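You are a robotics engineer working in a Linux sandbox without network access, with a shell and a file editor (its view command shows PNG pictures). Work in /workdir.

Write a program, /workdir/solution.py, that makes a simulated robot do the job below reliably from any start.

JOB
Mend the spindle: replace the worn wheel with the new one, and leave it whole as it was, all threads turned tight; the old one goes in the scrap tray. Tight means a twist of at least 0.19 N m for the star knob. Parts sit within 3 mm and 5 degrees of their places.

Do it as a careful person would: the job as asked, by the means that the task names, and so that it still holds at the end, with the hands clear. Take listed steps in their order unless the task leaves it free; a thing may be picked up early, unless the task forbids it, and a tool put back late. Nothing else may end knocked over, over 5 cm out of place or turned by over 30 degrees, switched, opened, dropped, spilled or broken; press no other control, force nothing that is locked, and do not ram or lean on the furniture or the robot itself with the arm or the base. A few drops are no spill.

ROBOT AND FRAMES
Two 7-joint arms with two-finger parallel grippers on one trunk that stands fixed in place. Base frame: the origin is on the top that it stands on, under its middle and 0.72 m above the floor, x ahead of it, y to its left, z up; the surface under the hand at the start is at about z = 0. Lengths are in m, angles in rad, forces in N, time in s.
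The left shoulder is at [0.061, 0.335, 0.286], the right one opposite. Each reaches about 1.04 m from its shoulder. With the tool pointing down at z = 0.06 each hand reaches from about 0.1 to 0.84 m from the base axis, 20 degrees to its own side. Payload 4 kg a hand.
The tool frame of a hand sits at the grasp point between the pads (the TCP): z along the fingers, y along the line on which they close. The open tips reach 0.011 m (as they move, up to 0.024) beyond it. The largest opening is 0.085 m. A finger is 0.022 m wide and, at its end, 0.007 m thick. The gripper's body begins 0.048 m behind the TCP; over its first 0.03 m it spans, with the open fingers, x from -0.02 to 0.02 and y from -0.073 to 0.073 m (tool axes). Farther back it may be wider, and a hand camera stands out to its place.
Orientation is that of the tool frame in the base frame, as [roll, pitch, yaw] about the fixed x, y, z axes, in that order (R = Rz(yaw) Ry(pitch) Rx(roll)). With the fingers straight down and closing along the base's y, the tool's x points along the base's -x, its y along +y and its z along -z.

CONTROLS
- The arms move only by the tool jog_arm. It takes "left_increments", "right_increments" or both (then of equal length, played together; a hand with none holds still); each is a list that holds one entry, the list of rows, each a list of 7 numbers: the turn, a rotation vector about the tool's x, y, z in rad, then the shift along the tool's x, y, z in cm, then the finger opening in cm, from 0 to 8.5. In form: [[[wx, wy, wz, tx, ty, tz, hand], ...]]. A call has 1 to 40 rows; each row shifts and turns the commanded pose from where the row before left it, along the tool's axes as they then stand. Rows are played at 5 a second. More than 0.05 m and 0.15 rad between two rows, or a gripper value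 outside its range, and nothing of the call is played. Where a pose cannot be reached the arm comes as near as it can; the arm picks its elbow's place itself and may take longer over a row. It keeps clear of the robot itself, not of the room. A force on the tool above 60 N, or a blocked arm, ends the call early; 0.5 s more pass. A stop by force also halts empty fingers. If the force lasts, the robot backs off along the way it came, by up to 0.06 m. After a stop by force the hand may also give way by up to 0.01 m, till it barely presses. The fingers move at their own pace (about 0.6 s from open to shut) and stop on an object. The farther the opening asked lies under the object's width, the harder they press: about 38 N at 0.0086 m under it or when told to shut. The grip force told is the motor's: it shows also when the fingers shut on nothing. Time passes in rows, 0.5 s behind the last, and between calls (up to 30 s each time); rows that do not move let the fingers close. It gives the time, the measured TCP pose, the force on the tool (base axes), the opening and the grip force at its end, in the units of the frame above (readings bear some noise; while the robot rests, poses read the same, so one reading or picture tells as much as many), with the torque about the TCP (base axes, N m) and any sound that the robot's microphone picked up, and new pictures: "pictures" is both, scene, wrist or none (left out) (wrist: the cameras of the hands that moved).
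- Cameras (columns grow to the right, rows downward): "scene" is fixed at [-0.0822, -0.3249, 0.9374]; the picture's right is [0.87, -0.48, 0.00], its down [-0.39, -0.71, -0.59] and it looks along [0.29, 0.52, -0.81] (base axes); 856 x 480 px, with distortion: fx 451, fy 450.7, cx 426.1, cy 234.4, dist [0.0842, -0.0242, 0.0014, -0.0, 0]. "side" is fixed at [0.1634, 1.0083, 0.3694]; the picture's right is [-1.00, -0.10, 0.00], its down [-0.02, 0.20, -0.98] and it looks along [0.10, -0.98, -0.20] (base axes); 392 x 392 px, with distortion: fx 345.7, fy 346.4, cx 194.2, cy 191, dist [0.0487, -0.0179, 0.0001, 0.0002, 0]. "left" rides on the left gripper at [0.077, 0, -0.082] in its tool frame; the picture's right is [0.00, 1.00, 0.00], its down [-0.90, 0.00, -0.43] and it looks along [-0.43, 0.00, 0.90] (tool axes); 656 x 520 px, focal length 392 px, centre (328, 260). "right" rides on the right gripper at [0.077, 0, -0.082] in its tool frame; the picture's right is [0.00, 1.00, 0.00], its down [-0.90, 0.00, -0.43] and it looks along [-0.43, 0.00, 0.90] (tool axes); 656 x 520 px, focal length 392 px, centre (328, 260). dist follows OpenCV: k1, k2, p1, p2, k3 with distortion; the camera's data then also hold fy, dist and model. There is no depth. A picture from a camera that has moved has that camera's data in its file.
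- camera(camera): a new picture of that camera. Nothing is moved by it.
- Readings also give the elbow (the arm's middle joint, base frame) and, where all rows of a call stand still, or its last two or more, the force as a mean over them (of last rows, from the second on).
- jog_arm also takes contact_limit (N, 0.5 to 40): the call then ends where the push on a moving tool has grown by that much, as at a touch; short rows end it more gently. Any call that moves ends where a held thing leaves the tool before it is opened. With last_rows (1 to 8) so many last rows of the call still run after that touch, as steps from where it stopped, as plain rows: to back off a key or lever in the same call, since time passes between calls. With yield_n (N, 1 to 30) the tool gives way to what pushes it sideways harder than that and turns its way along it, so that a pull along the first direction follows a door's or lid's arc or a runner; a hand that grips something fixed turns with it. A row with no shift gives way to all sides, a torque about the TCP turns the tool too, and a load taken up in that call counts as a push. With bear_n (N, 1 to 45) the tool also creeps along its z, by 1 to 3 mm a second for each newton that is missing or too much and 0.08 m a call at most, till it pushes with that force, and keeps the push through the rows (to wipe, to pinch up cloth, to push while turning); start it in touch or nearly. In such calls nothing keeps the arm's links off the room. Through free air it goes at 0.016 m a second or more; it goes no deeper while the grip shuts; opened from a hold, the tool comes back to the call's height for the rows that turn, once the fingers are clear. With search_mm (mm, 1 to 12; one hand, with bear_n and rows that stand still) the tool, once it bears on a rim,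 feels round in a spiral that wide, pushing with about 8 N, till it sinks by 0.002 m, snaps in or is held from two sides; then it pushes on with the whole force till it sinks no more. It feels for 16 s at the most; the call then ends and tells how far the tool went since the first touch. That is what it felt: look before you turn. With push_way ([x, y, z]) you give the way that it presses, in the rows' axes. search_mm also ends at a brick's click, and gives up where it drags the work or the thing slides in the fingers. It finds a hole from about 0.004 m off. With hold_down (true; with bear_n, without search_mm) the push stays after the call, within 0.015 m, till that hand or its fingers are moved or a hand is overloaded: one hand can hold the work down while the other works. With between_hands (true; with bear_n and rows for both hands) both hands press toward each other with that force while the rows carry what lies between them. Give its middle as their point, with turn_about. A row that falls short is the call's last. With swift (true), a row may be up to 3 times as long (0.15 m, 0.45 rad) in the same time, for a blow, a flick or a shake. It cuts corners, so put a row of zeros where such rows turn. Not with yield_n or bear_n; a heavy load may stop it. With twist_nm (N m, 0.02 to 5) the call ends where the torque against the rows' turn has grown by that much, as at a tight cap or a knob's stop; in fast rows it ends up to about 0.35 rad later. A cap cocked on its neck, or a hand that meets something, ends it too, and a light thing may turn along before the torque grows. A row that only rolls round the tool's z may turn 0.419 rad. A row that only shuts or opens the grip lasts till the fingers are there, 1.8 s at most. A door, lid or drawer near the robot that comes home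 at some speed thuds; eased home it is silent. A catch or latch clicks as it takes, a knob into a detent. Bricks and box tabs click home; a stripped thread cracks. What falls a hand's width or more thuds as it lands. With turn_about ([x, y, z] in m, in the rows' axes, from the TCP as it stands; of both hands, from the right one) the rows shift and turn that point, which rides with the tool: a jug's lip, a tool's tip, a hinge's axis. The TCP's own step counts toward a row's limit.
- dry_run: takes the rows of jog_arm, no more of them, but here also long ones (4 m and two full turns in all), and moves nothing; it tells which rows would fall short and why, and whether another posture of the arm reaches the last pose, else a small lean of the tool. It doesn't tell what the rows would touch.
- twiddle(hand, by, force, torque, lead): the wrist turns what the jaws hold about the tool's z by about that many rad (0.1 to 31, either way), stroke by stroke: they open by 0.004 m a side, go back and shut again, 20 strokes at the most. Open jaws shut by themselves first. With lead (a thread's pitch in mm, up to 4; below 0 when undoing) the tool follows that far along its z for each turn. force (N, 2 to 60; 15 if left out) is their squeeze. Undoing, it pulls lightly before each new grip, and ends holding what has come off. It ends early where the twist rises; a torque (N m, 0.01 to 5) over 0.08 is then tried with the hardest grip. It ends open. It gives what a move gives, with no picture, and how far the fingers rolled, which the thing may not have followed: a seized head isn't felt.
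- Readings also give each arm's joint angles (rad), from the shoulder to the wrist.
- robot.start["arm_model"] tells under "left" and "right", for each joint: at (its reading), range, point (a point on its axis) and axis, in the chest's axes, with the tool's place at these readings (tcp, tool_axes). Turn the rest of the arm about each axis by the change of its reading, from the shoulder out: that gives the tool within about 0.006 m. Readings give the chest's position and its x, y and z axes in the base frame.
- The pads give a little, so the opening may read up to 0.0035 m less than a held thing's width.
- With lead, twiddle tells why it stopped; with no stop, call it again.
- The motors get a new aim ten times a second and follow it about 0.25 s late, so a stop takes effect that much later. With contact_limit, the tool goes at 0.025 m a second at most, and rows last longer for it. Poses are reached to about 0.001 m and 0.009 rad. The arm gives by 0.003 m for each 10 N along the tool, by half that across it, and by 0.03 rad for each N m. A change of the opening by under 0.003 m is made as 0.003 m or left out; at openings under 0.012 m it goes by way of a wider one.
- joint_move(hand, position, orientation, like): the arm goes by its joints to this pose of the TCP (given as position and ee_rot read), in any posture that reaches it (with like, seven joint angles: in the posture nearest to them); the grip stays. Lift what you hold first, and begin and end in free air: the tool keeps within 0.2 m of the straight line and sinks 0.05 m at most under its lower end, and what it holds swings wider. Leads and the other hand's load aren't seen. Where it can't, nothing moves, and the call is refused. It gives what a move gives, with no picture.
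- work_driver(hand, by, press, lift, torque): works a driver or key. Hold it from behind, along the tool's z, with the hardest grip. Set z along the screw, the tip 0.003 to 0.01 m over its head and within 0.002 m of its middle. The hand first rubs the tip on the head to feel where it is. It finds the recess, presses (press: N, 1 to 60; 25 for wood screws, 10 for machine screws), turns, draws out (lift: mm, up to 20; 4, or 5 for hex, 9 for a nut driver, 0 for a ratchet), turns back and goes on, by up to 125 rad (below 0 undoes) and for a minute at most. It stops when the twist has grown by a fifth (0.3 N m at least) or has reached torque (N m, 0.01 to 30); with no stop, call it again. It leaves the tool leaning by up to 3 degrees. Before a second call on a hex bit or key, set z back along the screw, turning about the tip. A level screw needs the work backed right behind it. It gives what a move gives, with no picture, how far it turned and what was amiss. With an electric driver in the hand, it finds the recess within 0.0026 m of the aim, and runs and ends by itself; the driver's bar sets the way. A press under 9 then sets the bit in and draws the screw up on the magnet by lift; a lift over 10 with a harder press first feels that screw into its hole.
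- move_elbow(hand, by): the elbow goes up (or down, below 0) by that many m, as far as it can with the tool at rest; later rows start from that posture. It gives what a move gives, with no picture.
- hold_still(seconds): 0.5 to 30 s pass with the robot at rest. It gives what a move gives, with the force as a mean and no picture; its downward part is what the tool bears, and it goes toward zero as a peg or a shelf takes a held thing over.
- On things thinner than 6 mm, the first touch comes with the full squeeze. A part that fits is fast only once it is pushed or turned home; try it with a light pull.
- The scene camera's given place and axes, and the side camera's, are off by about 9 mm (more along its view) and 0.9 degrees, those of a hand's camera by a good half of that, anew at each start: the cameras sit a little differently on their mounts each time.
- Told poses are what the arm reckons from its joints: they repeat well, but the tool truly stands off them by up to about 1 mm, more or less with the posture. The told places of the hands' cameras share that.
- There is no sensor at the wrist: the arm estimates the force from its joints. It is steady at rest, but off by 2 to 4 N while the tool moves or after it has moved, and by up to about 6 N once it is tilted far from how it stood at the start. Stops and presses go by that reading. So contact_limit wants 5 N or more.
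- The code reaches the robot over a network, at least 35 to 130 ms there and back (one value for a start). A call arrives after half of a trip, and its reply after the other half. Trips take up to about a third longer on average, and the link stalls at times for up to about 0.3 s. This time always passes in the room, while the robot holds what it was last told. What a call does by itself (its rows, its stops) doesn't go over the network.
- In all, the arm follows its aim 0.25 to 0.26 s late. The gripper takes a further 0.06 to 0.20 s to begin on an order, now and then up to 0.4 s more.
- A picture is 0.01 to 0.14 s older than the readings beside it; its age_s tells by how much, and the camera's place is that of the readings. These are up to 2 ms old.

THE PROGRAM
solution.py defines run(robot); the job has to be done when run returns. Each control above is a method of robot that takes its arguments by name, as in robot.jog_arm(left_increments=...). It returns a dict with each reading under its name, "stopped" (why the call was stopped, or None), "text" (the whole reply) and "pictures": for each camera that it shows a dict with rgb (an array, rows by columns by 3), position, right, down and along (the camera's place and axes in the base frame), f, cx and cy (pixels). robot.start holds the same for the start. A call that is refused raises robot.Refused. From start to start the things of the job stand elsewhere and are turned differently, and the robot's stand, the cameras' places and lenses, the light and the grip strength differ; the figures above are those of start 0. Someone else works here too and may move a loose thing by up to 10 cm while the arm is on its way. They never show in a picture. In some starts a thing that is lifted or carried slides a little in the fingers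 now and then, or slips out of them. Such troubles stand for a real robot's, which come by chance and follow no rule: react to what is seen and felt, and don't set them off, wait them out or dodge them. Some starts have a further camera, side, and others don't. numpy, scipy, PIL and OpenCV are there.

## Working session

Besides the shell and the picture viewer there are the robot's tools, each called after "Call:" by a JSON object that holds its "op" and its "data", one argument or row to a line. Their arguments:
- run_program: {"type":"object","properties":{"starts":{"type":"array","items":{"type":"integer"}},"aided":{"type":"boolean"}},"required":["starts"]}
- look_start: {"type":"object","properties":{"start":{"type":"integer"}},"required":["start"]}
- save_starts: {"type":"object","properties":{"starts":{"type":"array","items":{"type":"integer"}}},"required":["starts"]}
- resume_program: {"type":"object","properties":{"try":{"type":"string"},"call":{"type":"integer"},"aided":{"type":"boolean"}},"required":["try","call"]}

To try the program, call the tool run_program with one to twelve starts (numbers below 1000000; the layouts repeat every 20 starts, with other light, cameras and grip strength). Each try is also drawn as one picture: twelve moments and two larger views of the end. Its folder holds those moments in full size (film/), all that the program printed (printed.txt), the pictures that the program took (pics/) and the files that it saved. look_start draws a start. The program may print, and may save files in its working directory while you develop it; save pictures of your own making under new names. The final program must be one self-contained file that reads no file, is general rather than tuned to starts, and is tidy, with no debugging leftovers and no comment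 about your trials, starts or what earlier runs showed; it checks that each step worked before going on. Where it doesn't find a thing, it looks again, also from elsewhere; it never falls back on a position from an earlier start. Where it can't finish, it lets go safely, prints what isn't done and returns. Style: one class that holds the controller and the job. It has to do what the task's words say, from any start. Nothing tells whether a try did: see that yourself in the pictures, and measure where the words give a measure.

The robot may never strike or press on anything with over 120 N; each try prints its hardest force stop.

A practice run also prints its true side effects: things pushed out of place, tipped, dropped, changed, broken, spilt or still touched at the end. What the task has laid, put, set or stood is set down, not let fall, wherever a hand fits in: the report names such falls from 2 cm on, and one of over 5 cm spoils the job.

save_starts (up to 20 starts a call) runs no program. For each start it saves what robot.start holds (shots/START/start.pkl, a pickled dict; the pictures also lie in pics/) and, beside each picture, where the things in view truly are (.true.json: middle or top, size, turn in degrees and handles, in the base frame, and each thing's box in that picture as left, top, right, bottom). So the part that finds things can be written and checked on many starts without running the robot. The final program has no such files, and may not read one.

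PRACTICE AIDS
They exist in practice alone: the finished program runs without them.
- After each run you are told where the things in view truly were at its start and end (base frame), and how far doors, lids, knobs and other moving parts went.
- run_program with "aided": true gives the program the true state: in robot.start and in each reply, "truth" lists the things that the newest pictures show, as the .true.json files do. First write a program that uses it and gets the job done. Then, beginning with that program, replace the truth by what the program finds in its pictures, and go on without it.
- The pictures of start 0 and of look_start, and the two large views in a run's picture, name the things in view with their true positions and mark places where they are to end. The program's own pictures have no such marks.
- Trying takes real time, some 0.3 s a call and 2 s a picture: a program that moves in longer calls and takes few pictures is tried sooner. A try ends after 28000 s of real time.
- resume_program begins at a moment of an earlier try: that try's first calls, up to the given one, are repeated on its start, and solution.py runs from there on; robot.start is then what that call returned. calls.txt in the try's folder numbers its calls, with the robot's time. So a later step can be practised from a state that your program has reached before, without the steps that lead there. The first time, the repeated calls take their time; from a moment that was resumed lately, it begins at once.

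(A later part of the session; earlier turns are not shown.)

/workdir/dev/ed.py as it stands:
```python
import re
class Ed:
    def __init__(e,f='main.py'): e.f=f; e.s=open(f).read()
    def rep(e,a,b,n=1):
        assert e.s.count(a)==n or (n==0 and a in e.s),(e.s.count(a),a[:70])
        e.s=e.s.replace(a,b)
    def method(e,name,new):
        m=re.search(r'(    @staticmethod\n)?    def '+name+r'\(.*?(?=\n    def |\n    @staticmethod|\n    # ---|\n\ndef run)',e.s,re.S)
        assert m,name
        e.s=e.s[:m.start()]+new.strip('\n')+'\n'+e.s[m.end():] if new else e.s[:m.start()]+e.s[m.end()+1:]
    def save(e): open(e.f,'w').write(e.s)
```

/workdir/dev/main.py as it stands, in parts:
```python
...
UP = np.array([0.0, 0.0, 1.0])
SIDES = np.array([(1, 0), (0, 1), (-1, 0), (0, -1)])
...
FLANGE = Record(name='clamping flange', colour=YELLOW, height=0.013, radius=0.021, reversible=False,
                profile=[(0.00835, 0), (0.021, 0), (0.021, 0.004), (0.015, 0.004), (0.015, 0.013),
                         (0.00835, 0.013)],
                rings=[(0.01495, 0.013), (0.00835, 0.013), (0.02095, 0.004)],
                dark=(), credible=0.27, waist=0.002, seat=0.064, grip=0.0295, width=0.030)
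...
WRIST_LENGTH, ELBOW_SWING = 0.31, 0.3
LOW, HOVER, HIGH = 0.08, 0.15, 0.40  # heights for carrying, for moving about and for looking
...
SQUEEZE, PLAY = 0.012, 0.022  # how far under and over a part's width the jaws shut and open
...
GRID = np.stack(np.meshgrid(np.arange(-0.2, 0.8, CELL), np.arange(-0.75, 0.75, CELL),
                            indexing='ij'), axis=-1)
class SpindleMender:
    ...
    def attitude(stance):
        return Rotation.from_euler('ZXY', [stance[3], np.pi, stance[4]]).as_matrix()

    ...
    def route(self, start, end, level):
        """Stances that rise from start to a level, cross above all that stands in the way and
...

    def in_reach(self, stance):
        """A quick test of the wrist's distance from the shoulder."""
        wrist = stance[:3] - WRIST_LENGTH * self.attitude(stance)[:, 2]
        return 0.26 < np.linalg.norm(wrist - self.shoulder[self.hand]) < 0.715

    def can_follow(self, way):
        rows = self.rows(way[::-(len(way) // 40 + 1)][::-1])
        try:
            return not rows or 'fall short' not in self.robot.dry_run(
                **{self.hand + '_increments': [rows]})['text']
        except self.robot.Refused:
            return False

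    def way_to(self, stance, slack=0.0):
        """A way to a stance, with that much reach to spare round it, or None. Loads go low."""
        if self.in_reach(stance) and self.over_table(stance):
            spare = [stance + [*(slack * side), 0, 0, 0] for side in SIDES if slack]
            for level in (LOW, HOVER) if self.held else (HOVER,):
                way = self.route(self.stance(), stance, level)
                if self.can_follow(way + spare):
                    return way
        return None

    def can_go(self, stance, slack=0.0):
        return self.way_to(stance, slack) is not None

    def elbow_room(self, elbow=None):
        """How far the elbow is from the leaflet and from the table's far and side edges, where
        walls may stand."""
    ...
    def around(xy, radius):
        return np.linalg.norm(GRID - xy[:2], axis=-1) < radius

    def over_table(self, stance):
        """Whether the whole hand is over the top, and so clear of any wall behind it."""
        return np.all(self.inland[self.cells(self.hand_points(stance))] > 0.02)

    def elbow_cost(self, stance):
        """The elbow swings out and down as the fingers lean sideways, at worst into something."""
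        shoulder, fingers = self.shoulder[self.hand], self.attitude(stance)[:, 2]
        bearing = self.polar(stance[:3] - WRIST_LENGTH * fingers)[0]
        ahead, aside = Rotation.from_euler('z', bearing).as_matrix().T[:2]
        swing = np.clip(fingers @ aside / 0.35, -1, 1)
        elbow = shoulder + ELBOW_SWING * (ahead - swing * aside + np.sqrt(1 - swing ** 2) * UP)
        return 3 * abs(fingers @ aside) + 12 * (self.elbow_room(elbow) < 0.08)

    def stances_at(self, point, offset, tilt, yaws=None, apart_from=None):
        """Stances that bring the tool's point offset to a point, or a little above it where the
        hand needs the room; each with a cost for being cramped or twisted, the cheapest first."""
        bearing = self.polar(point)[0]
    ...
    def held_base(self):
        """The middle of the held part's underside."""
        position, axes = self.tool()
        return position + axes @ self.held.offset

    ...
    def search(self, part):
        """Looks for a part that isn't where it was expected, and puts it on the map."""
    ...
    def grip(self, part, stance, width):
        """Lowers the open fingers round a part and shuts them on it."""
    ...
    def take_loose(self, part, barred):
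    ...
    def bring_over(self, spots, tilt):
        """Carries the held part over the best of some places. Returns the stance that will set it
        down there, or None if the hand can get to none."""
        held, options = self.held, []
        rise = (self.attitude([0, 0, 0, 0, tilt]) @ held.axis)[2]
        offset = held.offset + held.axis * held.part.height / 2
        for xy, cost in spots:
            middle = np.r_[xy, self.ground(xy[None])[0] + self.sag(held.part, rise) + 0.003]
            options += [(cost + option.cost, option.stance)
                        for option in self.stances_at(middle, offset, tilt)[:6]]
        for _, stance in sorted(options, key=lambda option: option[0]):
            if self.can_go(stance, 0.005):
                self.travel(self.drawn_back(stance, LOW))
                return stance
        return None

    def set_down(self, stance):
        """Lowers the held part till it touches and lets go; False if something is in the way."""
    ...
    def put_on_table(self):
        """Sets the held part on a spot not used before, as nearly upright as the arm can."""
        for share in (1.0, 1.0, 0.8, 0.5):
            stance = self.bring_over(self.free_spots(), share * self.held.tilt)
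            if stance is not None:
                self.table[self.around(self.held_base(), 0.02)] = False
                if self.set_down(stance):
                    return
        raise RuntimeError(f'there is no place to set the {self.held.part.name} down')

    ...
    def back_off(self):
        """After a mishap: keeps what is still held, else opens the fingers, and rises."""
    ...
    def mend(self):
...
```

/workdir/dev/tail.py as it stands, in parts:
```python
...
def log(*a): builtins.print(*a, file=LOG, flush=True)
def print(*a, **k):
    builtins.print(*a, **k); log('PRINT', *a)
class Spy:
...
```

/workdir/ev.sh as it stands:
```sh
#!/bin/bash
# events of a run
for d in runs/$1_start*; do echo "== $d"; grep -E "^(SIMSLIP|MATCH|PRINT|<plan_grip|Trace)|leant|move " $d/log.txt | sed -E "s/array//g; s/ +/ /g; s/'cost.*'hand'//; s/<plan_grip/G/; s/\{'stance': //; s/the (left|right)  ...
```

```bash
cd /workdir/dev && cat > p2.py <<'EOF'
from ed import Ed
e=Ed()
e.method('way_to', '''
    def way_to(self, stance, slack=0.0):
        """A way to a stance, with that much reach to spare round it, or None. Loads go low."""
        spare = [stance + [*(slack * side), 0, 0, 0] for side in SIDES if slack]
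        for level in (LOW, HOVER) if self.held else (HOVER,):
            way = self.route(self.stance(), stance, level)
            if self.can_follow(way + spare):
                return way
        return None
''')
e.method('can_go', '''
    def can_go(self, stance, slack=0.0):
        return (self.in_reach(stance) and self.over_table(stance)
                and self.way_to(stance, slack) is not None)
''')
e.method('in_reach', '''
    def wrist(self, stance):
        """Where the wrist is, as seen from the shoulder."""
        return stance[:3] - WRIST_LENGTH * self.attitude(stance)[:, 2] - self.shoulder[self.hand]

    def in_reach(self, stance):
        return 0.26 < np.linalg.norm(self.wrist(stance)) < 0.715
''')
e.method('elbow_cost', '''
    def elbow_cost(self, stance):
        """The elbow swings out and down as the fingers lean sideways, at worst into something;
        and it folds up as the wrist nears the shoulder."""
        wrist = self.wrist(stance)
        ahead, aside = Rotation.from_euler('z', np.arctan2(wrist[1], wrist[0])).as_matrix().T[:2]
        lean = self.attitude(stance)[:, 2] @ aside
        swing = np.clip(lean / 0.35, -1, 1)
        elbow = ELBOW_SWING * (ahead - swing * aside + np.sqrt(1 - swing ** 2) * UP)
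        return (3 * abs(lean) + 12 * (self.elbow_room(self.shoulder[self.hand] + elbow) < 0.08)
                + 30 * max(0.31 - np.linalg.norm(wrist), 0))
''')
e.rep('''            options += [(cost + option.cost, option.stance)
                        for option in self.stances_at(middle, offset, tilt)[:6]]
        for _, stance in sorted(options, key=lambda option: option[0]):
            if self.can_go(stance, 0.005):
''','''            options += [(cost + option.cost, xy, option.stance)
                        for option in self.stances_at(middle, offset, tilt)[:6]]
        for _, xy, stance in sorted(options, key=lambda option: option[0]):
            if self.can_go(stance, 0.005):
                self.table[self.around(xy, 0.02)] = False
''')
e.rep('''            if stance is not None:
                self.table[self.around(self.held_base(), 0.02)] = False
                if self.set_down(stance):
                    return
''','''            if stance is not None and self.set_down(stance):
                return
''')
e.save()
EOF
python3 p2.py && python3 -c "import main"; cd ..; for s in 7 10; do ./ev.sh 028 150 | sed -n "/start$s\$/,/mended/p" | grep -v "score 0.[01]"; done; for d in runs/028_start*; do echo $d $(grep -o "er=[0-9.]*" $d/log.txt | sort | head -1) $(grep -c "move " $d/log.txt); done
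```

```text
== runs/028_start7
SIMSLIP star knob [0.3554 0.0202 0.0811]
MATCH star knob 3 score 0.81 tilt 2 true (0, ([0.34 , 0.022, 0.013]), ([ 1., -1., 0.]))
G worn wheel = '[ 0.3527 -0.0702 0.03 -1.2387 0. ]', : 'left', 'width': '0.054', 'swing': '0.0'}
G new wheel = '[0.2998 0.222 0.03 1.1609 0. ]', : 'right', 'width': '0.054', 'swing': '0.0'}
SIMSLIP new wheel [0.2904 0.182 0.0793]
MATCH new wheel 3 score 0.77 tilt 0 true (0, ([0.291, 0.183, 0.018]), ([ 1., -2., 0.]))
G new wheel = '[0.292 0.1818 0.03 0.5451 0. ]', : 'right', 'width': '0.054', 'swing': '0.0'}
G clamping flange = '[0.2431 0.1513 0.0295 1.2066 0. ]', : 'right', 'width': '0.03', 'swing': '0.0'}
SIMSLIP clamping flange [0.2447 0.0195 0.1362]
MATCH clamping flange 3 score 0.21 tilt 1 true (0, ([0.255, 0.119, 0.007]), ([-11., -99., 51.]))
MATCH clamping flange 3 score 0.66 tilt 1 true (0, ([0.255, 0.119, 0.007]), ([ 2., -1., 1.]))
G clamping flange = '[0.2563 0.1173 0.0345 0.5571 0. ]', : 'right', 'width': '0.03', 'swing': '-6.162975822039155e-33'}
PRINT clamping flange: the fingers missed the clamping flange
MATCH clamping flange 3 score 0.65 tilt 0 true (0, ([0.255, 0.12 , 0.007]), ([ 1., -1., 0.]))
G clamping flange = '[0.2564 0.1186 0.0295 1.158 0. ]', : 'right', 'width': '0.03', 'swing': '0.0'}
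G star knob = '[0.3409 0.0208 0.034 0.8985 0. ]', : 'right', 'width': '0.04', 'swing': '-6.162975822039155e-33'}
SIMSLIP star knob [0.2435 0.0198 0.1404]
MATCH star knob 3 score 0.20 tilt 3 true (2, ([0.306, 0.023, 0.014]), ([-62., -2., 47.]))
MATCH star knob 3 score 0.74 tilt 5 true (2, ([0.306, 0.023, 0.014]), ([ 0., -1., -0.]))
G star knob = '[0.3072 0.0217 0.0345 0.0604 0. ]', : 'right', 'width': '0.04', 'swing': '-7.703719777548943e-34'}
PRINT The spindle is mended and the worn wheel is in the scrap tray.
== runs/028_start10
SIMSLIP star knob [0.2945 0.0687 0.08 ]
MATCH star knob 3 score 0.65 tilt 88 true (90, ([0.297, 0.045, 0.021]), ([ 1., -1., 0.]))
SIMSLIP worn wheel [0.2068 0.005 0.0984]
MATCH worn wheel 3 score 0.54 tilt 0 true (180, ([ 0.183, -0.05 , 0.018]), ([ 1., -1., 0.]))
G worn wheel = '[ 0.1833 -0.05 0.03 -1.2685 0. ]', : 'left', 'width': '0.054', 'swing': '1.232595164407831e-32'}
SIMSLIP worn wheel [ 0.195 -0.085 0.08 ]
MATCH worn wheel 3 score 0.45 tilt 29 true (150, ([ 0.179, -0.064, 0.029]), ([ 1., -0., 1.]))
G worn wheel = '[ 0.18 -0.066 0.0425 -1.5604 0. ]', : 'left', 'width': '0.054', 'swing': '-0.5135950031741755'}
MATCH worn wheel 3 score 0.52 tilt 0 true (180, ([ 0.338, -0.09 , 0.018]), ([0., 1., 0.]))
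G worn wheel = '[ 0.3381 -0.0888 0.03 -0.3949 0. ]', : 'left', 'width': '0.054', 'swing': '0.0'}
G new wheel = '[ 0.3238 0.2188 0.03 -1.0172 0. ]', : 'left', 'width': '0.054', 'swing': '6.162975822039155e-33'}
G clamping flange = '[ 0.3045 0.1319 0.0295 -1.5981 0. ]', : 'left', 'width': '0.03', 'swing': '0.0'}
PRINT clamping flange: the clamping flange is not where it was
MATCH clamping flange 3 score 0.62 tilt 0 true (0, ([0.336, 0.207, 0.007]), ([ 1., -0., 0.]))
G clamping flange = '[0.3357 0.2066 0.0295 1.0619 0. ]', : 'left', 'width': '0.03', 'swing': '0.0'}
G star knob = '[ 0.3013 0.0389 0.0271 -0.9685 -0.6 ]', : 'left', 'width': '0.042', 'swing': '0.9399125576446655'}
MATCH star knob 3 score 0.78 tilt 3 true (0, ([ 0.091, -0.176, 0.013]), ([ 1., -1., 1.]))
G star knob = '[ 0.0906 -0.1755 0.034 -1.2177 0. ]', : 'left', 'width': '0.04', 'swing': '0.0'}
SIMSLIP star knob [0.1937 0.0705 0.1405]
MATCH star knob 3 score 0.20 tilt 3 true (90, ([ 0.177, -0.058, 0.021]), ([ 18., 130., 41.]))
MATCH star knob 3 score 0.59 tilt 93 true (90, ([ 0.177, -0.058, 0.021]), ([ 0., -1., 0.]))
G star knob = '[ 0.1768 -0.0528 0.0266 -1.5327 0.3 ]', : 'left', 'width': '0.042', 'swing': '-0.85'}
MATCH star knob 3 score 0.79 tilt 1 true (0, ([0.309, 0.041, 0.013]), ([ 1., -0., 1.]))
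G star knob = '[ 0.3096 0.0416 0.034 -0.8712 0. ]', : 'left', 'width': '0.04', 'swing': '6.162975822039155e-33'}
PRINT The spindle is mended and the worn wheel is in the scrap tray.
runs/028_start10 er=0.16 0
runs/028_start11 er=0.24 0
runs/028_start14 er=0.14 0
runs/028_start6 er=0.20 0
runs/028_start7 er=0.18 0
runs/028_start8 er=0.23 0
```

```bash
cd /workdir/dev && cat > p3.py <<'EOF'
from ed import Ed
e=Ed()
e.rep("options.append(Record(stance=stance, cost=cost))","options.append(Record(stance=stance, cost=cost, lift=lift))")
e.rep('''                              + 2.8 * (self.hand != self.main)
''','''                              + 2.8 * (self.hand != self.main) + 5 * (grip.lift > part.height / 5)
''')
e.save()
EOF
python3 p3.py && python3 -c "import main" && cat main.py tail.py d5.py > ../solution.py
```

```text
(no output)
```

Call:
{"op": "run_program", "data": {
  "starts": [55,54,16,17],
  "aided": true
}}

```text
start 55: the program ran to its end; ended at 914 s after 596 calls; force stops 0; side effects: none; picture: runs/029_start55/film.png
truly, at the start (base frame, m): spacer ring middle [0.243, -0.03, 0.024], turned -90.0 degrees; new wheel middle [0.353, 0.129, 0.018], turned 97.0 degrees; clamping flange middle [0.243, -0.03, 0.071], turned -90.0 degrees; star knob middle [0.243, -0.03, 0.091], turned -90.0 degrees; worn wheel middle [0.243, -0.03, 0.046], turned -90.0 degrees; scrap tray top [0.268, -0.25, 0.004], turned -90.0 degrees; leaflet middle [0.536, 0.082, 0.133], turned -81.0 degrees; scrap tray middle [0.268, -0.25, 0.013], turned -90.0 degrees
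truly, at the end (base frame, m): spacer ring middle [0.243, -0.03, 0.024], turned -90.0 degrees; new wheel middle [0.353, 0.129, 0.018], turned 97.0 degrees; clamping flange middle [0.391, -0.181, 0.007], turned 140.0 degrees; star knob middle [0.095, -0.183, 0.013], turned -130.0 degrees; worn wheel middle [0.243, -0.03, 0.046], turned -90.0 degrees; scrap tray top [0.274, -0.249, 0.004], turned -90.0 degrees
no drop
ERR the clamping flange is not where it was
Stopped: end. Not done: worn wheel to the tray, new wheel to the spindle, clamping flange to the spindle, star knob to the spindle

start 54: the program ran to its end; ended at 1073 s after 693 calls; force stops 0; side effects: none; picture: runs/029_start54/film.png
truly, at the start (base frame, m): spacer ring middle [0.193, 0.02, 0.024], turned -90.0 degrees; new wheel middle [0.28, 0.185, 0.018], turned -25.0 degrees; clamping flange middle [0.193, 0.02, 0.071], turned -90.0 degrees; star knob middle [0.193, 0.02, 0.091], turned -90.0 degrees; worn wheel middle [0.193, 0.02, 0.046], turned -90.0 degrees; scrap tray top [0.218, -0.2, 0.004], turned -90.0 degrees; leaflet middle [0.522, 0.029, 0.133], turned -84.0 degrees; scrap tray middle [0.218, -0.2, 0.013], turned -90.0 degrees
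truly, at the end (base frame, m): spacer ring middle [0.193, 0.02, 0.024], turned -90.0 degrees; new wheel middle [0.28, 0.185, 0.018], turned -25.0 degrees; clamping flange middle [0.333, -0.208, 0.007], turned 150.0 degrees; star knob middle [0.333, -0.133, 0.013], turned -53.0 degrees; worn wheel middle [0.193, 0.021, 0.046], turned -90.0 degrees; scrap tray top [0.218, -0.2, 0.004], turned -90.0 degrees
no drop
star knob: the left hand stopped on its way: stopped in row 1 (left hand): the held thing left the tool; the commanded pose is now the measured one
clamping flange: the left hand stopped on its way: stopped in row 4 (left hand): the held thing left the tool; the commanded pose is now the measured one
no drop
ERR the right hand stopped on its way: no reach
clamping flange: the clamping flange is not where it was put
Stopped: end. Not done: worn wheel to the tray, new wheel to the spindle, clamping flange to the spindle, star knob to the spindle

start 16: the program ran to its end; ended at 1589 s after 1007 calls; force stops 0; side effects: none; picture: runs/029_start16/film.png
truly, at the start (base frame, m): spacer ring middle [0.243, 0.02, 0.024], turned -90.0 degrees; new wheel middle [0.274, 0.31, 0.018], turned -110.0 degrees; clamping flange middle [0.243, 0.02, 0.071], turned -90.0 degrees; star knob middle [0.243, 0.02, 0.091], turned -90.0 degrees; worn wheel middle [0.243, 0.02, 0.046], turned -90.0 degrees; scrap tray top [0.268, -0.2, 0.004], turned -90.0 degrees; leaflet middle [0.53, 0.008, 0.133], turned -75.0 degrees; scrap tray middle [0.268, -0.2, 0.013], turned -90.0 degrees
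truly, at the end (base frame, m): spacer ring middle [0.243, 0.02, 0.024], turned -90.0 degrees; new wheel middle [0.274, 0.31, 0.018], turned -110.0 degrees; clamping flange middle [0.311, 0.195, 0.007], turned -11.0 degrees; star knob middle [0.139, -0.193, 0.013], turned -40.0 degrees; worn wheel middle [0.243, 0.02, 0.046], turned -90.0 degrees; scrap tray top [0.276, -0.191, 0.004], turned -91.0 degrees
no drop
star knob: the star knob is not where it was
clamping flange: the fingers met something beside the clamping flange
clamping flange: the fingers missed the clamping flange
clamping flange: the fingers missed the clamping flange
clamping flange: the fingers missed the clamping flange
clamping flange: the fingers missed the clamping flange
clamping flange: the fingers missed the clamping flange
clamping flange: the fingers missed the clamping flange
clamping flange: the fingers missed the clamping flange
clamping flange: the fingers missed the clamping flange
ERR the clamping flange is not where it was
Stopped: end. Not done: worn wheel to the tray, new wheel to the spindle, clamping flange to the spindle, star knob to the spindle

start 17: the program ran to its end; ended at 1116 s after 757 calls; force stops 0; side effects: none; picture: runs/029_start17/film.png
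truly, at the start (base frame, m): spacer ring middle [0.243, 0.02, 0.024], turned -90.0 degrees; new wheel middle [0.217, 0.158, 0.018], turned -37.0 degrees; clamping flange middle [0.243, 0.02, 0.071], turned -90.0 degrees; star knob middle [0.243, 0.02, 0.091], turned -90.0 degrees; worn wheel middle [0.243, 0.02, 0.046], turned -90.0 degrees; scrap tray top [0.268, -0.2, 0.004], turned -90.0 degrees; leaflet middle [0.509, -0.059, 0.133], turned -107.0 degrees; scrap tray middle [0.268, -0.2, 0.013], turned -90.0 degrees
truly, at the end (base frame, m): spacer ring middle [0.243, 0.02, 0.024], turned -90.0 degrees; new wheel middle [0.217, 0.158, 0.018], turned -37.0 degrees; clamping flange middle [0.271, -0.185, 0.011], turned 140.0 degrees; star knob middle [0.133, 0.138, 0.013], turned 87.0 degrees; worn wheel middle [0.243, 0.02, 0.046], turned -90.0 degrees; scrap tray top [0.268, -0.2, 0.004], turned -90.0 degrees
no drop
star knob: the star knob is not where it was
no drop
Stopped: the clamping flange is nowhere to be seen. Not done: clamping flange to the table, worn wheel to the tray, new wheel to the spindle, clamping flange to the spindle, star knob to the spindle
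```

```bash
cd /workdir; ./ev.sh 029 140 | grep -v "score 0.[0]" | sed -n '/start16/,/start54/p' | grep -v "star knob"
```

```text
== runs/029_start16
PRINT no drop
G clamping flange = '[ 0.1655 -0.1029 0.0261 -0.4284 0. ]', : 'left', 'width': '0.03', 'swing': '0'}
SIMSLIP clamping flange 0 0 t
MATCH clamping flange 3 score 0.16 tilt 0 true (0, ([ 0.294, -0.17 , 0.011]), ([-49., 190., 45.]))
MATCH clamping flange 3 score 0.30 tilt 0 true (0, ([ 0.294, -0.17 , 0.011]), ([ 1., -0., 0.]))
G clamping flange = '[ 0.2947 -0.1696 0.0335 0.0692 0. ]', : 'left', 'width': '0.03', 'swing': '7.703719777548943e-34'}
PRINT clamping flange: the fingers met something beside the clamping flange
MATCH clamping flange 3 score 0.30 tilt 2 true (0, ([ 0.294, -0.163, 0.011]), ([ 1., -1., 1.]))
G clamping flange = '[ 0.2925 -0.159 0.0445 -1.1261 0.3 ]', : 'left', 'width': '0.03', 'swing': '0.30000000000000004'}
PRINT clamping flange: the fingers missed the clamping flange
MATCH clamping flange 3 score 0.30 tilt 2 true (0, ([ 0.294, -0.163, 0.011]), ([ 1., -0., 0.]))
G clamping flange = '[ 0.2917 -0.1666 0.0445 -2.3254 -0.3 ]', : 'left', 'width': '0.03', 'swing': '-0.3'}
PRINT clamping flange: the fingers missed the clamping flange
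MATCH clamping flange 3 score 0.28 tilt 2 true (0, ([ 0.294, -0.163, 0.011]), ([ 1., -0., -1.]))
G clamping flange = '[ 0.2991 -0.1655 0.0445 -0.5252 -0.3 ]', : 'left', 'width': '0.03', 'swing': '-0.30000000000000004'}
PRINT clamping flange: the fingers missed the clamping flange
MATCH clamping flange 3 score 0.30 tilt 0 true (0, ([ 0.294, -0.163, 0.011]), ([ 1., -1., 0.]))
G clamping flange = '[ 0.2925 -0.1677 0.0445 -2.0261 -0.3 ]', : 'left', 'width': '0.03', 'swing': '-0.30000000000000004'}
PRINT clamping flange: the fingers missed the clamping flange
MATCH clamping flange 3 score 0.30 tilt 1 true (0, ([ 0.294, -0.163, 0.011]), ([ 1., -0., 0.]))
G clamping flange = '[ 0.2908 -0.1656 0.0445 -2.6254 -0.3 ]', : 'left', 'width': '0.03', 'swing': '-0.30000000000000004'}
PRINT clamping flange: the fingers missed the clamping flange
MATCH clamping flange 3 score 0.28 tilt 0 true (0, ([ 0.294, -0.163, 0.011]), ([ 1., -0., 1.]))
G clamping flange = '[ 0.2918 -0.1667 0.0445 0.9741 0.3 ]', : 'left', 'width': '0.03', 'swing': '0.30000000000000004'}
PRINT clamping flange: the fingers missed the clamping flange
MATCH clamping flange 3 score 0.31 tilt 2 true (0, ([ 0.294, -0.163, 0.011]), ([1., 0., 0.]))
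G clamping flange = '[ 0.2899 -0.1647 0.0445 0.3737 0.3 ]', : 'left', 'width': '0.03', 'swing': '0.3'}
PRINT clamping flange: the fingers missed the clamping flange
MATCH clamping flange 3 score 0.30 tilt 3 true (0, ([ 0.294, -0.163, 0.011]), ([ 1., -1., 0.]))
G clamping flange = '[ 0.291 -0.1657 0.0445 0.6745 0.3 ]', : 'left', 'width': '0.03', 'swing': '0.30000000000000004'}
PRINT clamping flange: the fingers missed the clamping flange
MATCH clamping flange 3 score 0.30 tilt 0 true (0, ([ 0.294, -0.163, 0.011]), ([1., 0., 0.]))
G clamping flange = '[ 0.2907 -0.1545 0.0386 -1.1255 0.6 ]', : 'left', 'width': '0.03', 'swing': '0.5999999999999999'}
G clamping flange = '[ 0.313 0.1875 0.0279 -1.4022 -0.85 ]', : 'left', 'width': '0.03', 'swing': '-0.85'}
PRINT ERR the clamping flange is not where it was
MATCH clamping flange 3 score 0.56 tilt 0 true (0, ([0.311, 0.195, 0.007]), ([1., 1., 0.]))
== runs/029_start17
PRINT no drop
PRINT no drop
G clamping flange = '[ 0.3459 -0.0549 0.0261 2.5739 0. ]', : 'right', 'width': '0.03', 'swing': '0'}
SIMSLIP clamping flange 0 0 t
MATCH clamping flange 3 score 0.14 tilt 2 true (0, ([ 0.271, -0.185, 0.011]), ([-26., 205., 46.]))
MATCH clamping flange 3 score 0.20 tilt 2 true (0, ([ 0.271, -0.185, 0.011]), ([ 2., -1., 0.]))
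MATCH clamping flange 3 score 0.13 tilt 145 true (0, ([ 0.271, -0.185, 0.011]), ([35., 35., -2.]))
MATCH clamping flange 3 score 0.15 tilt 155 true (0, ([ 0.271, -0.185, 0.011]), ([38., 34., -3.]))
MATCH clamping flange 3 score 0.19 tilt 121 true (0, ([ 0.271, -0.185, 0.011]), ([-29., -70., 15.]))
MATCH clamping flange 3 score 0.21 tilt 117 true (0, ([ 0.271, -0.185, 0.011]), ([-42., -26., 26.]))
MATCH clamping flange 3 score 0.21 tilt 120 true (0, ([ 0.271, -0.185, 0.011]), ([-45., 30., 19.]))
MATCH clamping flange 3 score 0.24 tilt 121 true (0, ([ 0.271, -0.185, 0.011]), ([-31., -70., 16.]))
MATCH clamping flange 3 score 0.22 tilt 123 true (0, ([ 0.271, -0.185, 0.011]), ([ 33., -70., 17.]))
PRINT Stopped: the clamping flange is nowhere to be seen. Not done: clamping flange to the table, worn wheel to the tray, new wheel to the s
== runs/029_start54
```

```bash
cd /workdir; ./ev.sh 029 130 | grep -v "score 0.[01]" | sed -n '/start54/,$p' | sed -E "s/: '(left|right)', 'width'/\1/; s/clamping //; s/star //"
```

```text
== runs/029_start54
G knob = '[ 0.3023 0.0196 0.034 -0.909 0. ]', left: '0.04', 'swing': '0'}
SIMSLIP knob 0 0 p
MATCH knob 3 score 0.47 tilt 176 true (0, ([0.175, 0.071, 0.023]), ([-1., 0., 1.]))
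G knob = '[ 0.1742 0.0711 0.0345 -1.3597 0. ]', left: '0.042', 'swing': '0.0'}
MATCH knob 3 score 0.79 tilt 0 true (0, ([0.3 , 0.099, 0.013]), ([-0., -0., 0.]))
G knob = '[ 0.3031 0.0927 0.0259 -1.0701 -0.85 ]', left: '0.04', 'swing': '-0.85'}
PRINT no drop
G knob = '[ 0.3009 -0.061 0.034 -1.0183 0. ]', left: '0.04', 'swing': '-6.162975822039155e-33'}
G knob = '[ 0.368 -0.0285 0.0271 -1.7531 -0.6 ]', left: '0.04', 'swing': '-0.6'}
SIMSLIP knob -0.6 1.0 p
MATCH knob 3 score 0.44 tilt 91 true (90, ([ 0.175, -0.036, 0.031]), ([-0., 1., -1.]))
G knob = '[ 0.1711 -0.0394 0.0371 -2.3059 -0.3 ]', left: '0.042', 'swing': '1.15'}
PRINT knob: : stopped in row 1 (left hand): the held thing left the tool; the commanded pose is now the measured one
MATCH knob 3 score 0.46 tilt 2 true (0, ([ 0.179, -0.026, 0.023]), ([0., 1., 0.]))
G knob = '[ 0.1784 -0.0254 0.0445 -1.8456 0. ]', left: '0.04', 'swing': '0.0'}
PRINT flange: : stopped in row 4 (left hand): the held thing left the tool; the commanded pose is now the measured one
MATCH flange 3 score 0.60 tilt 2 true (0, ([0.193, 0.02 , 0.071]), ([-0., 1., 1.]))
G flange = '[0.3652 0.0615 0.0261 2.415 0. ]', right: '0.03', 'swing': '0'}
PRINT no drop
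G flange = '[ 0.3565 0.1505 0.0295 -0.8508 0. ]', left: '0.03', 'swing': '-6.162975822039155e-33'}
G flange = '[ 0.1068 -0.1485 0.0279 1.613 -0.85 ]', right: '0.03', 'swing': '-0.85'}
PRINT ERR : no reach
PRINT flange: the clamping flange is not where it was put
MATCH flange 3 score 0.56 tilt 0 true (0, ([ 0.333, -0.208, 0.007]), ([-0., 1., -1.]))
PRINT Stopped: end. Not done: worn wheel to the tray, new wheel to the spindle, flange to the spindle, knob to the s
== runs/029_start55
G knob = '[ 0.3547 -0.0303 0.034 -0.8965 0. ]', left: '0.04', 'swing': '0'}
SIMSLIP knob 0 0 p
MATCH knob 3 score 0.53 tilt 2 true (0, ([0.246, 0.02 , 0.023]), ([-0., 0., 0.]))
G knob = '[ 0.2458 0.0197 0.0445 -1.6447 0. ]', left: '0.04', 'swing': '0.0'}
G knob = '[ 0.3548 -0.1035 0.0259 1.2469 -0.85 ]', right: '0.04', 'swing': '-0.85'}
PRINT no drop
G knob = '[ 0.2423 0.0993 0.034 -0.9198 0. ]', left: '0.04', 'swing': '-6.162975822039155e-33'}
G knob = '[ 0.1425 -0.1249 0.0271 1.7672 -0.6 ]', right: '0.04', 'swing': '-0.6'}
SIMSLIP knob -0.6 1.0 p
MATCH knob 3 score 0.53 tilt 86 true (90, ([ 0.254, -0.087, 0.03 ]), ([ 1., 0., -1.]))
G knob = '[ 0.258 -0.0899 0.0345 -0.7325 0. ]', left: '0.042', 'swing': '1.15'}
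MATCH knob 2 score 0.84 tilt 0 true (0, ([ 0.095, -0.183, 0.013]), ([-1., -0., -1.]))
G flange = '[0.3475 0.0448 0.0261 0.7054 0. ]', left: '0.03', 'swing': '0'}
SIMSLIP flange 0 0 t
MATCH flange 3 score 0.29 tilt 1 true (0, ([ 0.29 , -0.239, 0.011]), ([-1., -0., -1.]))
G flange = '[ 0.2893 -0.2391 0.0335 -0.295 0. ]', left: '0.03', 'swing': '0.0'}
G flange = '[ 0.3974 -0.184 0.0279 -0.4694 -0.85 ]', right: '0.03', 'swing': '-0.85'}
PRINT ERR the flange is not where it was
MATCH flange 3 score 0.62 tilt 0 true (0, ([ 0.391, -0.181, 0.007]), ([-0., 0., -1.]))
PRINT Stopped: end. Not done: worn wheel to the tray, new wheel to the spindle, flange to the spindle, knob to the s
```

```bash
cd /workdir/dev && cat > p4.py <<'EOF'
from ed import Ed
e=Ed()
e.rep('''        room = np.minimum(room, np.linalg.norm(GRID - self.tray.centre, axis=-1) - 0.07)
        cost = np.linalg.norm(GRID - self.spindle, axis=-1) + 6 * np.maximum(0.06 - room, 0)
        cost += 6 * np.maximum(0.19 - np.linalg.norm(GRID, axis=-1), 0)
''','''        from_tray = np.linalg.norm(GRID - self.tray.centre, axis=-1)
        room = np.minimum(room, from_tray - 0.07)
        cost = np.linalg.norm(GRID - self.spindle, axis=-1) + 6 * np.maximum(0.06 - room, 0)
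        cost += 6 * np.maximum(0.19 - np.linalg.norm(GRID, axis=-1), 0)
        cost += 1.5 * np.maximum(0.23 - from_tray, 0) + 2 * np.maximum(0.16 - self.inland, 0)
''')
e.save()
EOF
python3 p4.py && python3 -c "import main" && cat > d6.py <<'EOF'

class Flipper(SpindleMender):
    """Turns the parked knob and flange over, then lets the real job cope."""
    force = None
    def carry(self, part, goal):
        super().carry(part, goal)
        if goal != 'table': return
        for _ in range(3):
            try:
                self.force = True; self.loose[part.name].tumbled = True
                try: self.take_loose(part, set())
                finally: self.force = None
                self.held.tilt = 1.15
                self.put_on_table(); log('SIMSLIP flipped', part.name); self.search(part); return
            except RuntimeError as e:
                print('ERR', str(e)[:90]); self.back_off(); self.place[part.name] = None if not self.held else 'hand'; super().carry(part, 'table')
    def grips(self, part):
        if self.force is None: yield from super().grips(part); return
        pose = self.loose[part.name]; self.opening[self.hand] = part.width + PLAY
        for g in self.stances_at(pose.base + (part.grip - 0.016) * UP * (0.75 if part is FLANGE else 1), np.array([0, 0, 0.01]), -0.85, None, part.name):
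            g.hand, g.width, g.swing = self.hand, part.width, -0.85
            if part is FLANGE: g.stance[2] += 0.002
            yield g
def run(robot):
    spy = Spy(robot); m = Flipper(spy); spy.m = m
    try: m.mend()
    except Exception:
        log(traceback.format_exc()); builtins.print('CRASH', traceback.format_exc()[-400:])
    log('END t', spy.t, 'calls', spy.n, spy.truth)
EOF
cat main.py tail.py d6.py > ../solution.py
```

```text
(no output)
```

Call:
{"op": "run_program", "data": {
  "starts": [21,22,23,26,39,30],
  "aided": true
}}

```text
start 21: the program ran to its end; ended at 1610 s after 1242 calls; force stops 0; side effects: none; picture: runs/030_start21/film.png
truly, at the start (base frame, m): spacer ring middle [0.228, -0.168, 0.024], turned -45.0 degrees; new wheel middle [0.117, -0.02, 0.018], turned 62.0 degrees; clamping flange middle [0.228, -0.168, 0.071], turned -45.0 degrees; star knob middle [0.228, -0.168, 0.091], turned -45.0 degrees; worn wheel middle [0.228, -0.168, 0.046], turned -45.0 degrees; scrap tray top [0.402, -0.305, 0.004], turned -45.0 degrees; leaflet middle [0.421, -0.048, 0.133], turned -39.0 degrees; scrap tray middle [0.402, -0.305, 0.013], turned -45.0 degrees
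truly, at the end (base frame, m): spacer ring middle [0.228, -0.167, 0.024], turned -46.0 degrees; new wheel middle [0.228, -0.167, 0.046], turned 72.0 degrees; clamping flange middle [0.228, -0.168, 0.071], turned 89.0 degrees; star knob middle [0.161, -0.294, 0.013], turned 143.0 degrees; worn wheel middle [0.4, -0.3, 0.022], turned -35.0 degrees; scrap tray top [0.403, -0.306, 0.004], turned -45.0 degrees; leaflet middle [0.421, -0.048, 0.133], turned -39.0 degrees
star knob: the right hand stopped on its way: no reach
star knob: the right hand stopped on its way: no reach
star knob: the right hand stopped on its way: no reach
star knob: the right hand stopped on its way: no reach
star knob: the right hand stopped on its way: no reach
star knob: the right hand stopped on its way: no reach
star knob: the right hand stopped on its way: no reach
star knob: the right hand stopped on its way: no reach
star knob: the right hand stopped on its way: no reach
star knob: the right hand stopped on its way: no reach
Stopped: the star knob could not be got to the spindle. Not done: star knob to the spindle

start 22: the program ran to its end; ended at 1095 s after 652 calls; force stops 0; side effects: none; picture: runs/030_start22/film.png
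truly, at the start (base frame, m): spacer ring middle [0.193, 0.07, 0.024], turned -90.0 degrees; new wheel middle [0.155, 0.366, 0.018], turned -24.0 degrees; clamping flange middle [0.193, 0.07, 0.071], turned -90.0 degrees; star knob middle [0.193, 0.07, 0.091], turned -90.0 degrees; worn wheel middle [0.193, 0.07, 0.046], turned -90.0 degrees; scrap tray top [0.218, -0.15, 0.004], turned -90.0 degrees; leaflet middle [0.49, 0.023, 0.133], turned -77.0 degrees; scrap tray middle [0.218, -0.15, 0.013], turned -90.0 degrees
truly, at the end (base frame, m): spacer ring middle [0.193, 0.07, 0.024], turned -96.0 degrees; new wheel middle [0.193, 0.07, 0.046], turned -104.0 degrees; clamping flange middle [0.193, 0.07, 0.071], turned -39.0 degrees; star knob middle [0.193, 0.07, 0.091], turned -50.0 degrees; worn wheel middle [0.215, -0.156, 0.022], turned -93.0 degrees; scrap tray top [0.216, -0.155, 0.004], turned -90.0 degrees
The spindle is mended and the worn wheel is in the scrap tray.

start 23: the program ran to its end; ended at 1645 s after 1006 calls; force stops 0; side effects: none; picture: runs/030_start23/film.png
truly, at the start (base frame, m): spacer ring middle [0.243, -0.03, 0.024], turned -90.0 degrees; new wheel middle [0.236, 0.179, 0.018], turned -80.0 degrees; clamping flange middle [0.243, -0.03, 0.071], turned -90.0 degrees; star knob middle [0.243, -0.03, 0.091], turned -90.0 degrees; worn wheel middle [0.243, -0.03, 0.046], turned -90.0 degrees; scrap tray top [0.268, -0.25, 0.004], turned -90.0 degrees; leaflet middle [0.536, 0.041, 0.133], turned -99.0 degrees; scrap tray middle [0.268, -0.25, 0.013], turned -90.0 degrees
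truly, at the end (base frame, m): spacer ring middle [0.243, -0.03, 0.024], turned -90.0 degrees; new wheel middle [0.243, -0.03, 0.046], turned -122.0 degrees; clamping flange middle [0.243, -0.03, 0.071], turned -122.0 degrees; star knob middle [0.243, -0.03, 0.091], turned -20.0 degrees; worn wheel middle [0.271, -0.244, 0.022], turned -42.0 degrees; scrap tray top [0.268, -0.25, 0.004], turned -90.0 degrees
ERR the star knob has left the fingers
worn wheel: the left hand stopped on its way: stopped in row 9 (left hand): the held thing left the tool; the commanded pose is now the measured one
clamping flange: the clamping flange has left the fingers
clamping flange: the left hand stopped on its way: stopped in row 4 (left hand): the held thing left the tool; the commanded pose is now the measured one
clamping flange: the clamping flange is not where it was
The spindle is mended and the worn wheel is in the scrap tray.

start 26: the program ran to its end; ended at 1187 s after 706 calls; force stops 0; side effects: none; picture: runs/030_start26/film.png
truly, at the start (base frame, m): spacer ring middle [0.243, -0.03, 0.024], turned -90.0 degrees; new wheel middle [0.22, 0.145, 0.018], turned 68.0 degrees; clamping flange middle [0.243, -0.03, 0.071], turned -90.0 degrees; star knob middle [0.243, -0.03, 0.091], turned -90.0 degrees; worn wheel middle [0.243, -0.03, 0.046], turned -90.0 degrees; scrap tray top [0.268, -0.25, 0.004], turned -90.0 degrees; leaflet middle [0.573, -0.053, 0.133], turned -89.0 degrees; scrap tray middle [0.268, -0.25, 0.013], turned -90.0 degrees
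truly, at the end (base frame, m): spacer ring middle [0.243, -0.03, 0.024], turned -90.0 degrees; new wheel middle [0.243, -0.03, 0.046], turned 23.0 degrees; clamping flange middle [0.243, -0.031, 0.071], turned -133.0 degrees; star knob middle [0.243, -0.03, 0.091], turned 9.0 degrees; worn wheel middle [0.267, -0.247, 0.022], turned -80.0 degrees; scrap tray top [0.268, -0.25, 0.004], turned -90.0 degrees
The spindle is mended and the worn wheel is in the scrap tray.

start 39: the program ran to its end; ended at 1157 s after 619 calls; force stops 0; side effects: none; picture: runs/030_start39/film.png
truly, at the start (base frame, m): spacer ring middle [0.193, -0.03, 0.024], turned -90.0 degrees; new wheel middle [0.063, 0.222, 0.018], turned -42.0 degrees; clamping flange middle [0.193, -0.03, 0.071], turned -90.0 degrees; star knob middle [0.193, -0.03, 0.091], turned -90.0 degrees; worn wheel middle [0.193, -0.03, 0.046], turned -90.0 degrees; scrap tray top [0.218, -0.25, 0.004], turned -90.0 degrees; leaflet middle [0.503, -0.022, 0.133], turned -87.0 degrees; scrap tray middle [0.218, -0.25, 0.013], turned -90.0 degrees
truly, at the end (base frame, m): spacer ring middle [0.193, -0.03, 0.024], turned -90.0 degrees; new wheel middle [0.194, -0.03, 0.046], turned -21.0 degrees; clamping flange middle [0.194, -0.03, 0.071], turned 53.0 degrees; star knob middle [0.193, -0.03, 0.091], turned 136.0 degrees; worn wheel middle [0.218, -0.246, 0.022], turned -95.0 degrees; scrap tray top [0.218, -0.25, 0.004], turned -90.0 degrees
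The spindle is mended and the worn wheel is in the scrap tray.

start 30: the program ran to its end; ended at 1478 s after 904 calls; force stops 0; side effects: none; picture: runs/030_start30/film.png
truly, at the start (base frame, m): new wheel middle [0.321, 0.217, 0.018], turned 8.0 degrees; clamping flange middle [0.193, 0.07, 0.071], turned -90.0 degrees; star knob middle [0.193, 0.07, 0.091], turned -90.0 degrees; worn wheel middle [0.193, 0.07, 0.046], turned -90.0 degrees; scrap tray top [0.218, -0.15, 0.004], turned -90.0 degrees; leaflet middle [0.504, 0.023, 0.133], turned -84.0 degrees; scrap tray middle [0.218, -0.15, 0.013], turned -90.0 degrees
truly, at the end (base frame, m): spacer ring middle [0.193, 0.07, 0.024], turned -90.0 degrees; new wheel middle [0.194, 0.07, 0.046], turned 128.0 degrees; clamping flange middle [0.193, 0.07, 0.071], turned -44.0 degrees; star knob middle [0.193, 0.07, 0.091], turned -17.0 degrees; worn wheel middle [0.218, -0.149, 0.022], turned -81.0 degrees; scrap tray top [0.218, -0.15, 0.004], turned -90.0 degrees
new wheel: the new wheel has left the fingers
new wheel: the left hand stopped on its way: stopped in row 10 (left hand): the held thing left the tool; the commanded pose is now the measured one
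The spindle is mended and the worn wheel is in the scrap tray.
```

```bash
cd /workdir; ./ev.sh 030 140 | grep -v "score 0.[01]" | sed -n '/start21/,/start22/p' | sed -E "s/: '(left|right)', 'width'/\1/; s/clamping //; s/star //" | cut -c1-110 | head -32; grep -n -B9 "no reach" runs/030_start21/log.txt | sed -E 's/array//g; s/ +/ /g' | cut -c1-330 | head -22
```

```text
== runs/030_start21
 #51 t=59 move l p=[0.3497 0.2451 0.4 ] w=0.0853 F=[0.6, -0.6, 1.4] Tz=0.03 q=[ 0.4 -0. 0.1 1.6 0. 1.6 0. ] er
 #53 t=61 move l p=[0.3643 0.1975 0.383 ] w=0.0853 F=[-1.2, 1.7, 1.6] Tz=0.14 q=[ 0.4 0. 0. 1.6 -0. 1.5 0. ] e
 #55 t=62 move l p=[0.3701 0.1442 0.3654] w=0.0853 F=[-1.0, 1.1, 0.0] Tz=0.08 q=[ 0.5 0.1 -0. 1.5 0. 1.5 0. ] 
 #184 t=372 move l p=[0.3615 0.176 0.3609] w=0.0515 F=[-2.0, -1.9, -0.2] Tz=0.09 q=[ 0.5 0.1 0. 1.6 -0. 1.5 -0
 #186 t=374 move l p=[0.3549 0.2241 0.3871] w=0.0515 F=[-0.2, -2.5, 0.9] Tz=0.12 q=[ 0.4 -0. 0.1 1.6 0. 1.5 -0
G knob = '[ 0.115 -0.2057 0.0259 1.1847 -0.85 ]', right: '0.04', 'swing': '-0.85'}
SIMSLIP flipped knob
 #243 t=441 move l p=[0.348 0.2461 0.4003] w=0.0515 F=[0.4, -1.1, 0.0] Tz=-0.03 q=[ 0.4 -0. 0.1 1.6 0. 1.6 0. 
 #245 t=443 move l p=[0.3677 0.2028 0.3767] w=0.0853 F=[-0.3, 0.7, 0.2] Tz=0.05 q=[ 0.5 0. 0.1 1.6 -0. 1.5 -0.
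MATCH knob 3 score 0.54 tilt 93 true (90, ([ 0.178, -0.228, 0.02 ]), ([-1., -0., 0.]))
G flange = '[ 0.1933 -0.0498 0.0279 -0.6552 -0.85 ]', left: '0.03', 'swing': '-0.85'}
SIMSLIP flipped flange
 #341 t=559 move l p=[0.3497 0.2456 0.3997] w=0.0853 F=[0.2, -0.9, 0.1] Tz=0.18 q=[ 0.2 -0. -0. 1.6 0. 1.6 0. 
MATCH flange 3 score 0.81 tilt 180 true (180, ([ 0.287, -0.358, 0.007]), ([-0., 1., -1.]))
 #360 t=587 move l p=[0.3507 0.2447 0.3996] w=0.0853 F=[-0.8, -0.3, 0.2] Tz=0.18 q=[ 0.2 -0. -0. 1.6 0. 1.6 0.
 #362 t=589 move l p=[0.3637 0.1995 0.369 ] w=0.0853 F=[-1.1, 0.5, 1.7] Tz=0.04 q=[ 0.3 0. -0.1 1.6 0. 1.5 0. 
 #364 t=592 move l p=[0.3701 0.1513 0.3389] w=0.0853 F=[-0.1, 0.9, 0.8] Tz=0.06 q=[ 0.4 0.1 -0.2 1.6 0. 1.4 -0
G worn wheel = '[ 0.1458 -0.0854 0.0293 -1.377 0.3 ]', left: '0.054', 'swing': '0.3'}
G new wheel = '[ 0.115 -0.02 0.03 -1.4264 0. ]', left: '0.054', 'swing': '-1.232595164407831e-32'}
 #469 t=708 move l p=[0.3686 0.1512 0.3377] w=0.0659 F=[0.2, -0.1, 0.4] Tz=0.14 q=[ 0.5 0.1 -0. 1.6 0. 1.4 0. 
 #471 t=710 move l p=[0.361 0.2003 0.3684] w=0.0659 F=[1.2, -1.3, 0.4] Tz=0.01 q=[ 0.4 0. 0. 1.6 -0. 1.5 0. ] 
G flange = '[ 0.2883 -0.3591 0.0259 -0.9425 -0.85 ]', right: '0.042', 'swing': '1.15'}
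MATCH flange 3 score 0.59 tilt 0 true (0, ([ 0.252, -0.311, 0.007]), ([-0., 2., -1.]))
G flange = '[ 0.2522 -0.3095 0.0295 -1.2855 0. ]', left: '0.03', 'swing': '0.0'}
 #530 t=788 move l p=[0.3478 0.2457 0.3998] w=0.0659 F=[-0.6, -0.8, -0.3] Tz=-0.02 q=[ 0.3 -0. 0.1 1.6 0. 1.6 
 #532 t=790 move l p=[0.3722 0.2037 0.3744] w=0.0518 F=[-0.8, 0.1, 1.3] Tz=0.01 q=[ 0.4 0.1 0. 1.6 -0. 1.5 0. 
G knob = '[ 0.1807 -0.2305 0.024 0.9961 0. ]', left: '0.026', 'swing': '0.0'}
 #593 t=862 move l p=[0.3504 0.2451 0.4 ] w=0.0853 F=[0.0, -0.6, 1.0] Tz=0.07 q=[ 0.5 -0. 0.2 1.6 0. 1.6 0. ] 
 #595 t=864 move l p=[0.3591 0.1988 0.3739] w=0.0853 F=[0.4, 1.2, 1.4] Tz=0.16 q=[ 0.6 0. 0.2 1.6 -0. 1.5 -0. 
 #597 t=866 move l p=[0.3616 0.1483 0.3477] w=0.0853 F=[-1.0, 0.7, 0.5] Tz=0.14 q=[ 0.6 0.1 0.1 1.6 -0. 1.4 -0
MATCH knob 3 score 0.60 tilt 89 true (90, ([ 0.103, -0.157, 0.02 ]), ([0., 0., 1.]))
1846- #786 t=1078 move l p=[0.3594 0.1946 0.3697] w=0.0853 F=[0.3, -0.6, 0.1] Tz=0.13 q=[ 0.1 0. -0.3 1.6 0. 1.5 0.2] er=0.09 ['left hand out of reach, approached as far as the arm can: row 1']
1847- #787 t=1079 jog_ l p=[0.3528 0.2306 0.3891] w=0.0853 F=[-0.3, -1.3, -0.8] Tz=0.07 q=[ 0.1 -0. -0.3 1.6 -0. 1.5 0.1] er=0.09 
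1848- #788 t=1080 move l p=[0.3529 0.2302 0.3887] w=0.0853 F=[-0.3, -0.8, -0.9] Tz=0.11 q=[ 0.1 -0. -0.3 1.6 -0. 1.5 0.1] er=0.09 ['left hand out of reach, approached as far as the arm can: row 1']
1849- #789 t=1080 jog_ l p=[0.348 0.2468 0.3984] w=0.0853 F=[-0.1, -0.4, 0.7] Tz=-0.03 q=[ 0. -0. -0.2 1.6 -0. 1.6 0. ] er=0.09 
1850- #792 t=1083 jog_ r p=[ 0.4248 -0.3893 0.3993] w=0.0853 F=[-0.3, -0.4, -1.5] Tz=0.03 q=[-1.1 0.3 -1.2 1.4 0.2 1.6 0.1] er=0.53 
1851- #793 t=1084 jog_ r p=[ 0.4714 -0.2652 0.3995] w=0.0853 F=[-0.9, -1.8, -1.1] Tz=0.08 q=[-0.7 0.4 -1.3 1.3 0.4 1.6 0.3] er=0.44 
1852- #794 t=1086 jog_ r p=[ 0.475 -0.1471 0.4004] w=0.0853 F=[0.1, -0.5, -0.6] Tz=0.08 q=[-0.4 0.6 -1.3 1.2 0.5 1.6 0.5] er=0.41 
1853- #795 t=1087 jog_ r p=[ 0.444 -0.0252 0.4007] w=0.0853 F=[0.5, -1.3, -0.9] Tz=0.06 q=[ 0. 0.7 -1.3 1.1 0.6 1.7 0.7] er=0.43 
1854- #796 t=1089 jog_ r p=[0.3175 0.1592 0.4023] w=0.0839 F=[20.7, -29.0, -0.6] Tz=-0.73 q=[ 0.6 0.8 -1.3 0.7 0.7 1.9 1.1] er=0.36 
1855:PRINT star knob: the right hand stopped on its way: no reach
--
1859- #798 t=1091 jog_ r p=[0.3169 0.1598 0.4024] w=0.0842 F=[20.9, -28.7, -0.8] Tz=-0.89 q=[ 0.6 0.8 -1.3 0.7 0.7 1.9 1.1] er=0.36 
1860->go_home
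1861- #799 t=1092 jog_ r p=[0.3194 0.1593 0.4034] w=0.085 F=[22.9, -31.9, 0.6] Tz=-0.8 q=[ 0.7 0.8 -1.3 0.7 0.8 1.9 1.1] er=0.36 ['right hand out of reach, approached as far as the arm can: row 2 (row 2: the arm would meet the other arm; short by 0.001 m and 0.122 rad)']
1862- #800 joint_move REFUSED it found no way there; nothing moved
1863- #802 t=1093 jog_ r p=[0.3743 0.0955 0.4056] w=0.0853 F=[0.9, -2.1, 0.5] Tz=0.11 q=[ 0.5 0.8 -1.3 0.8 0.7 1.9 0.9] er=0.40 
1864- #803 t=1095 jog_ r p=[ 0.4439 -0.0182 0.4109] w=0.0853 F=[-1.0, -0.7, -1.1] Tz=0.02 q=[ 0.1 0.7 -1.3 1. 0.6 1.8 0.7] er=0.45 
1865- #804 t=1096 jog_ r p=[ 0.4771 -0.1374 0.4157] w=0.0853 F=[-0.4, -0.2, 0.0] Tz=0.02 q=[-0.2 0.6 -1.3 1.1 0.5 1.8 0.5] er=0.43 
1866- #805 t=1099 jog_ r p=[ 0.3953 -0.4347 0.4215] w=0.0853 F=[-0.2, 0.0, -0.6] Tz=0.04 q=[-1.2 0.1 -1.1 1.4 0.2 1.6 0.1] er=0.57 
1867- #806 t=1100 jog_ r p=[ 0.3289 -0.4923 0.4212] w=0.0853 F=[0.8, -0.4, -0.7] Tz=-0.03 q=[-1.5 -0. -0.9 1.5 0. 1.6 0. ] er=0.63 
1868:PRINT star knob: the right hand stopped on its way: no reach
--
```

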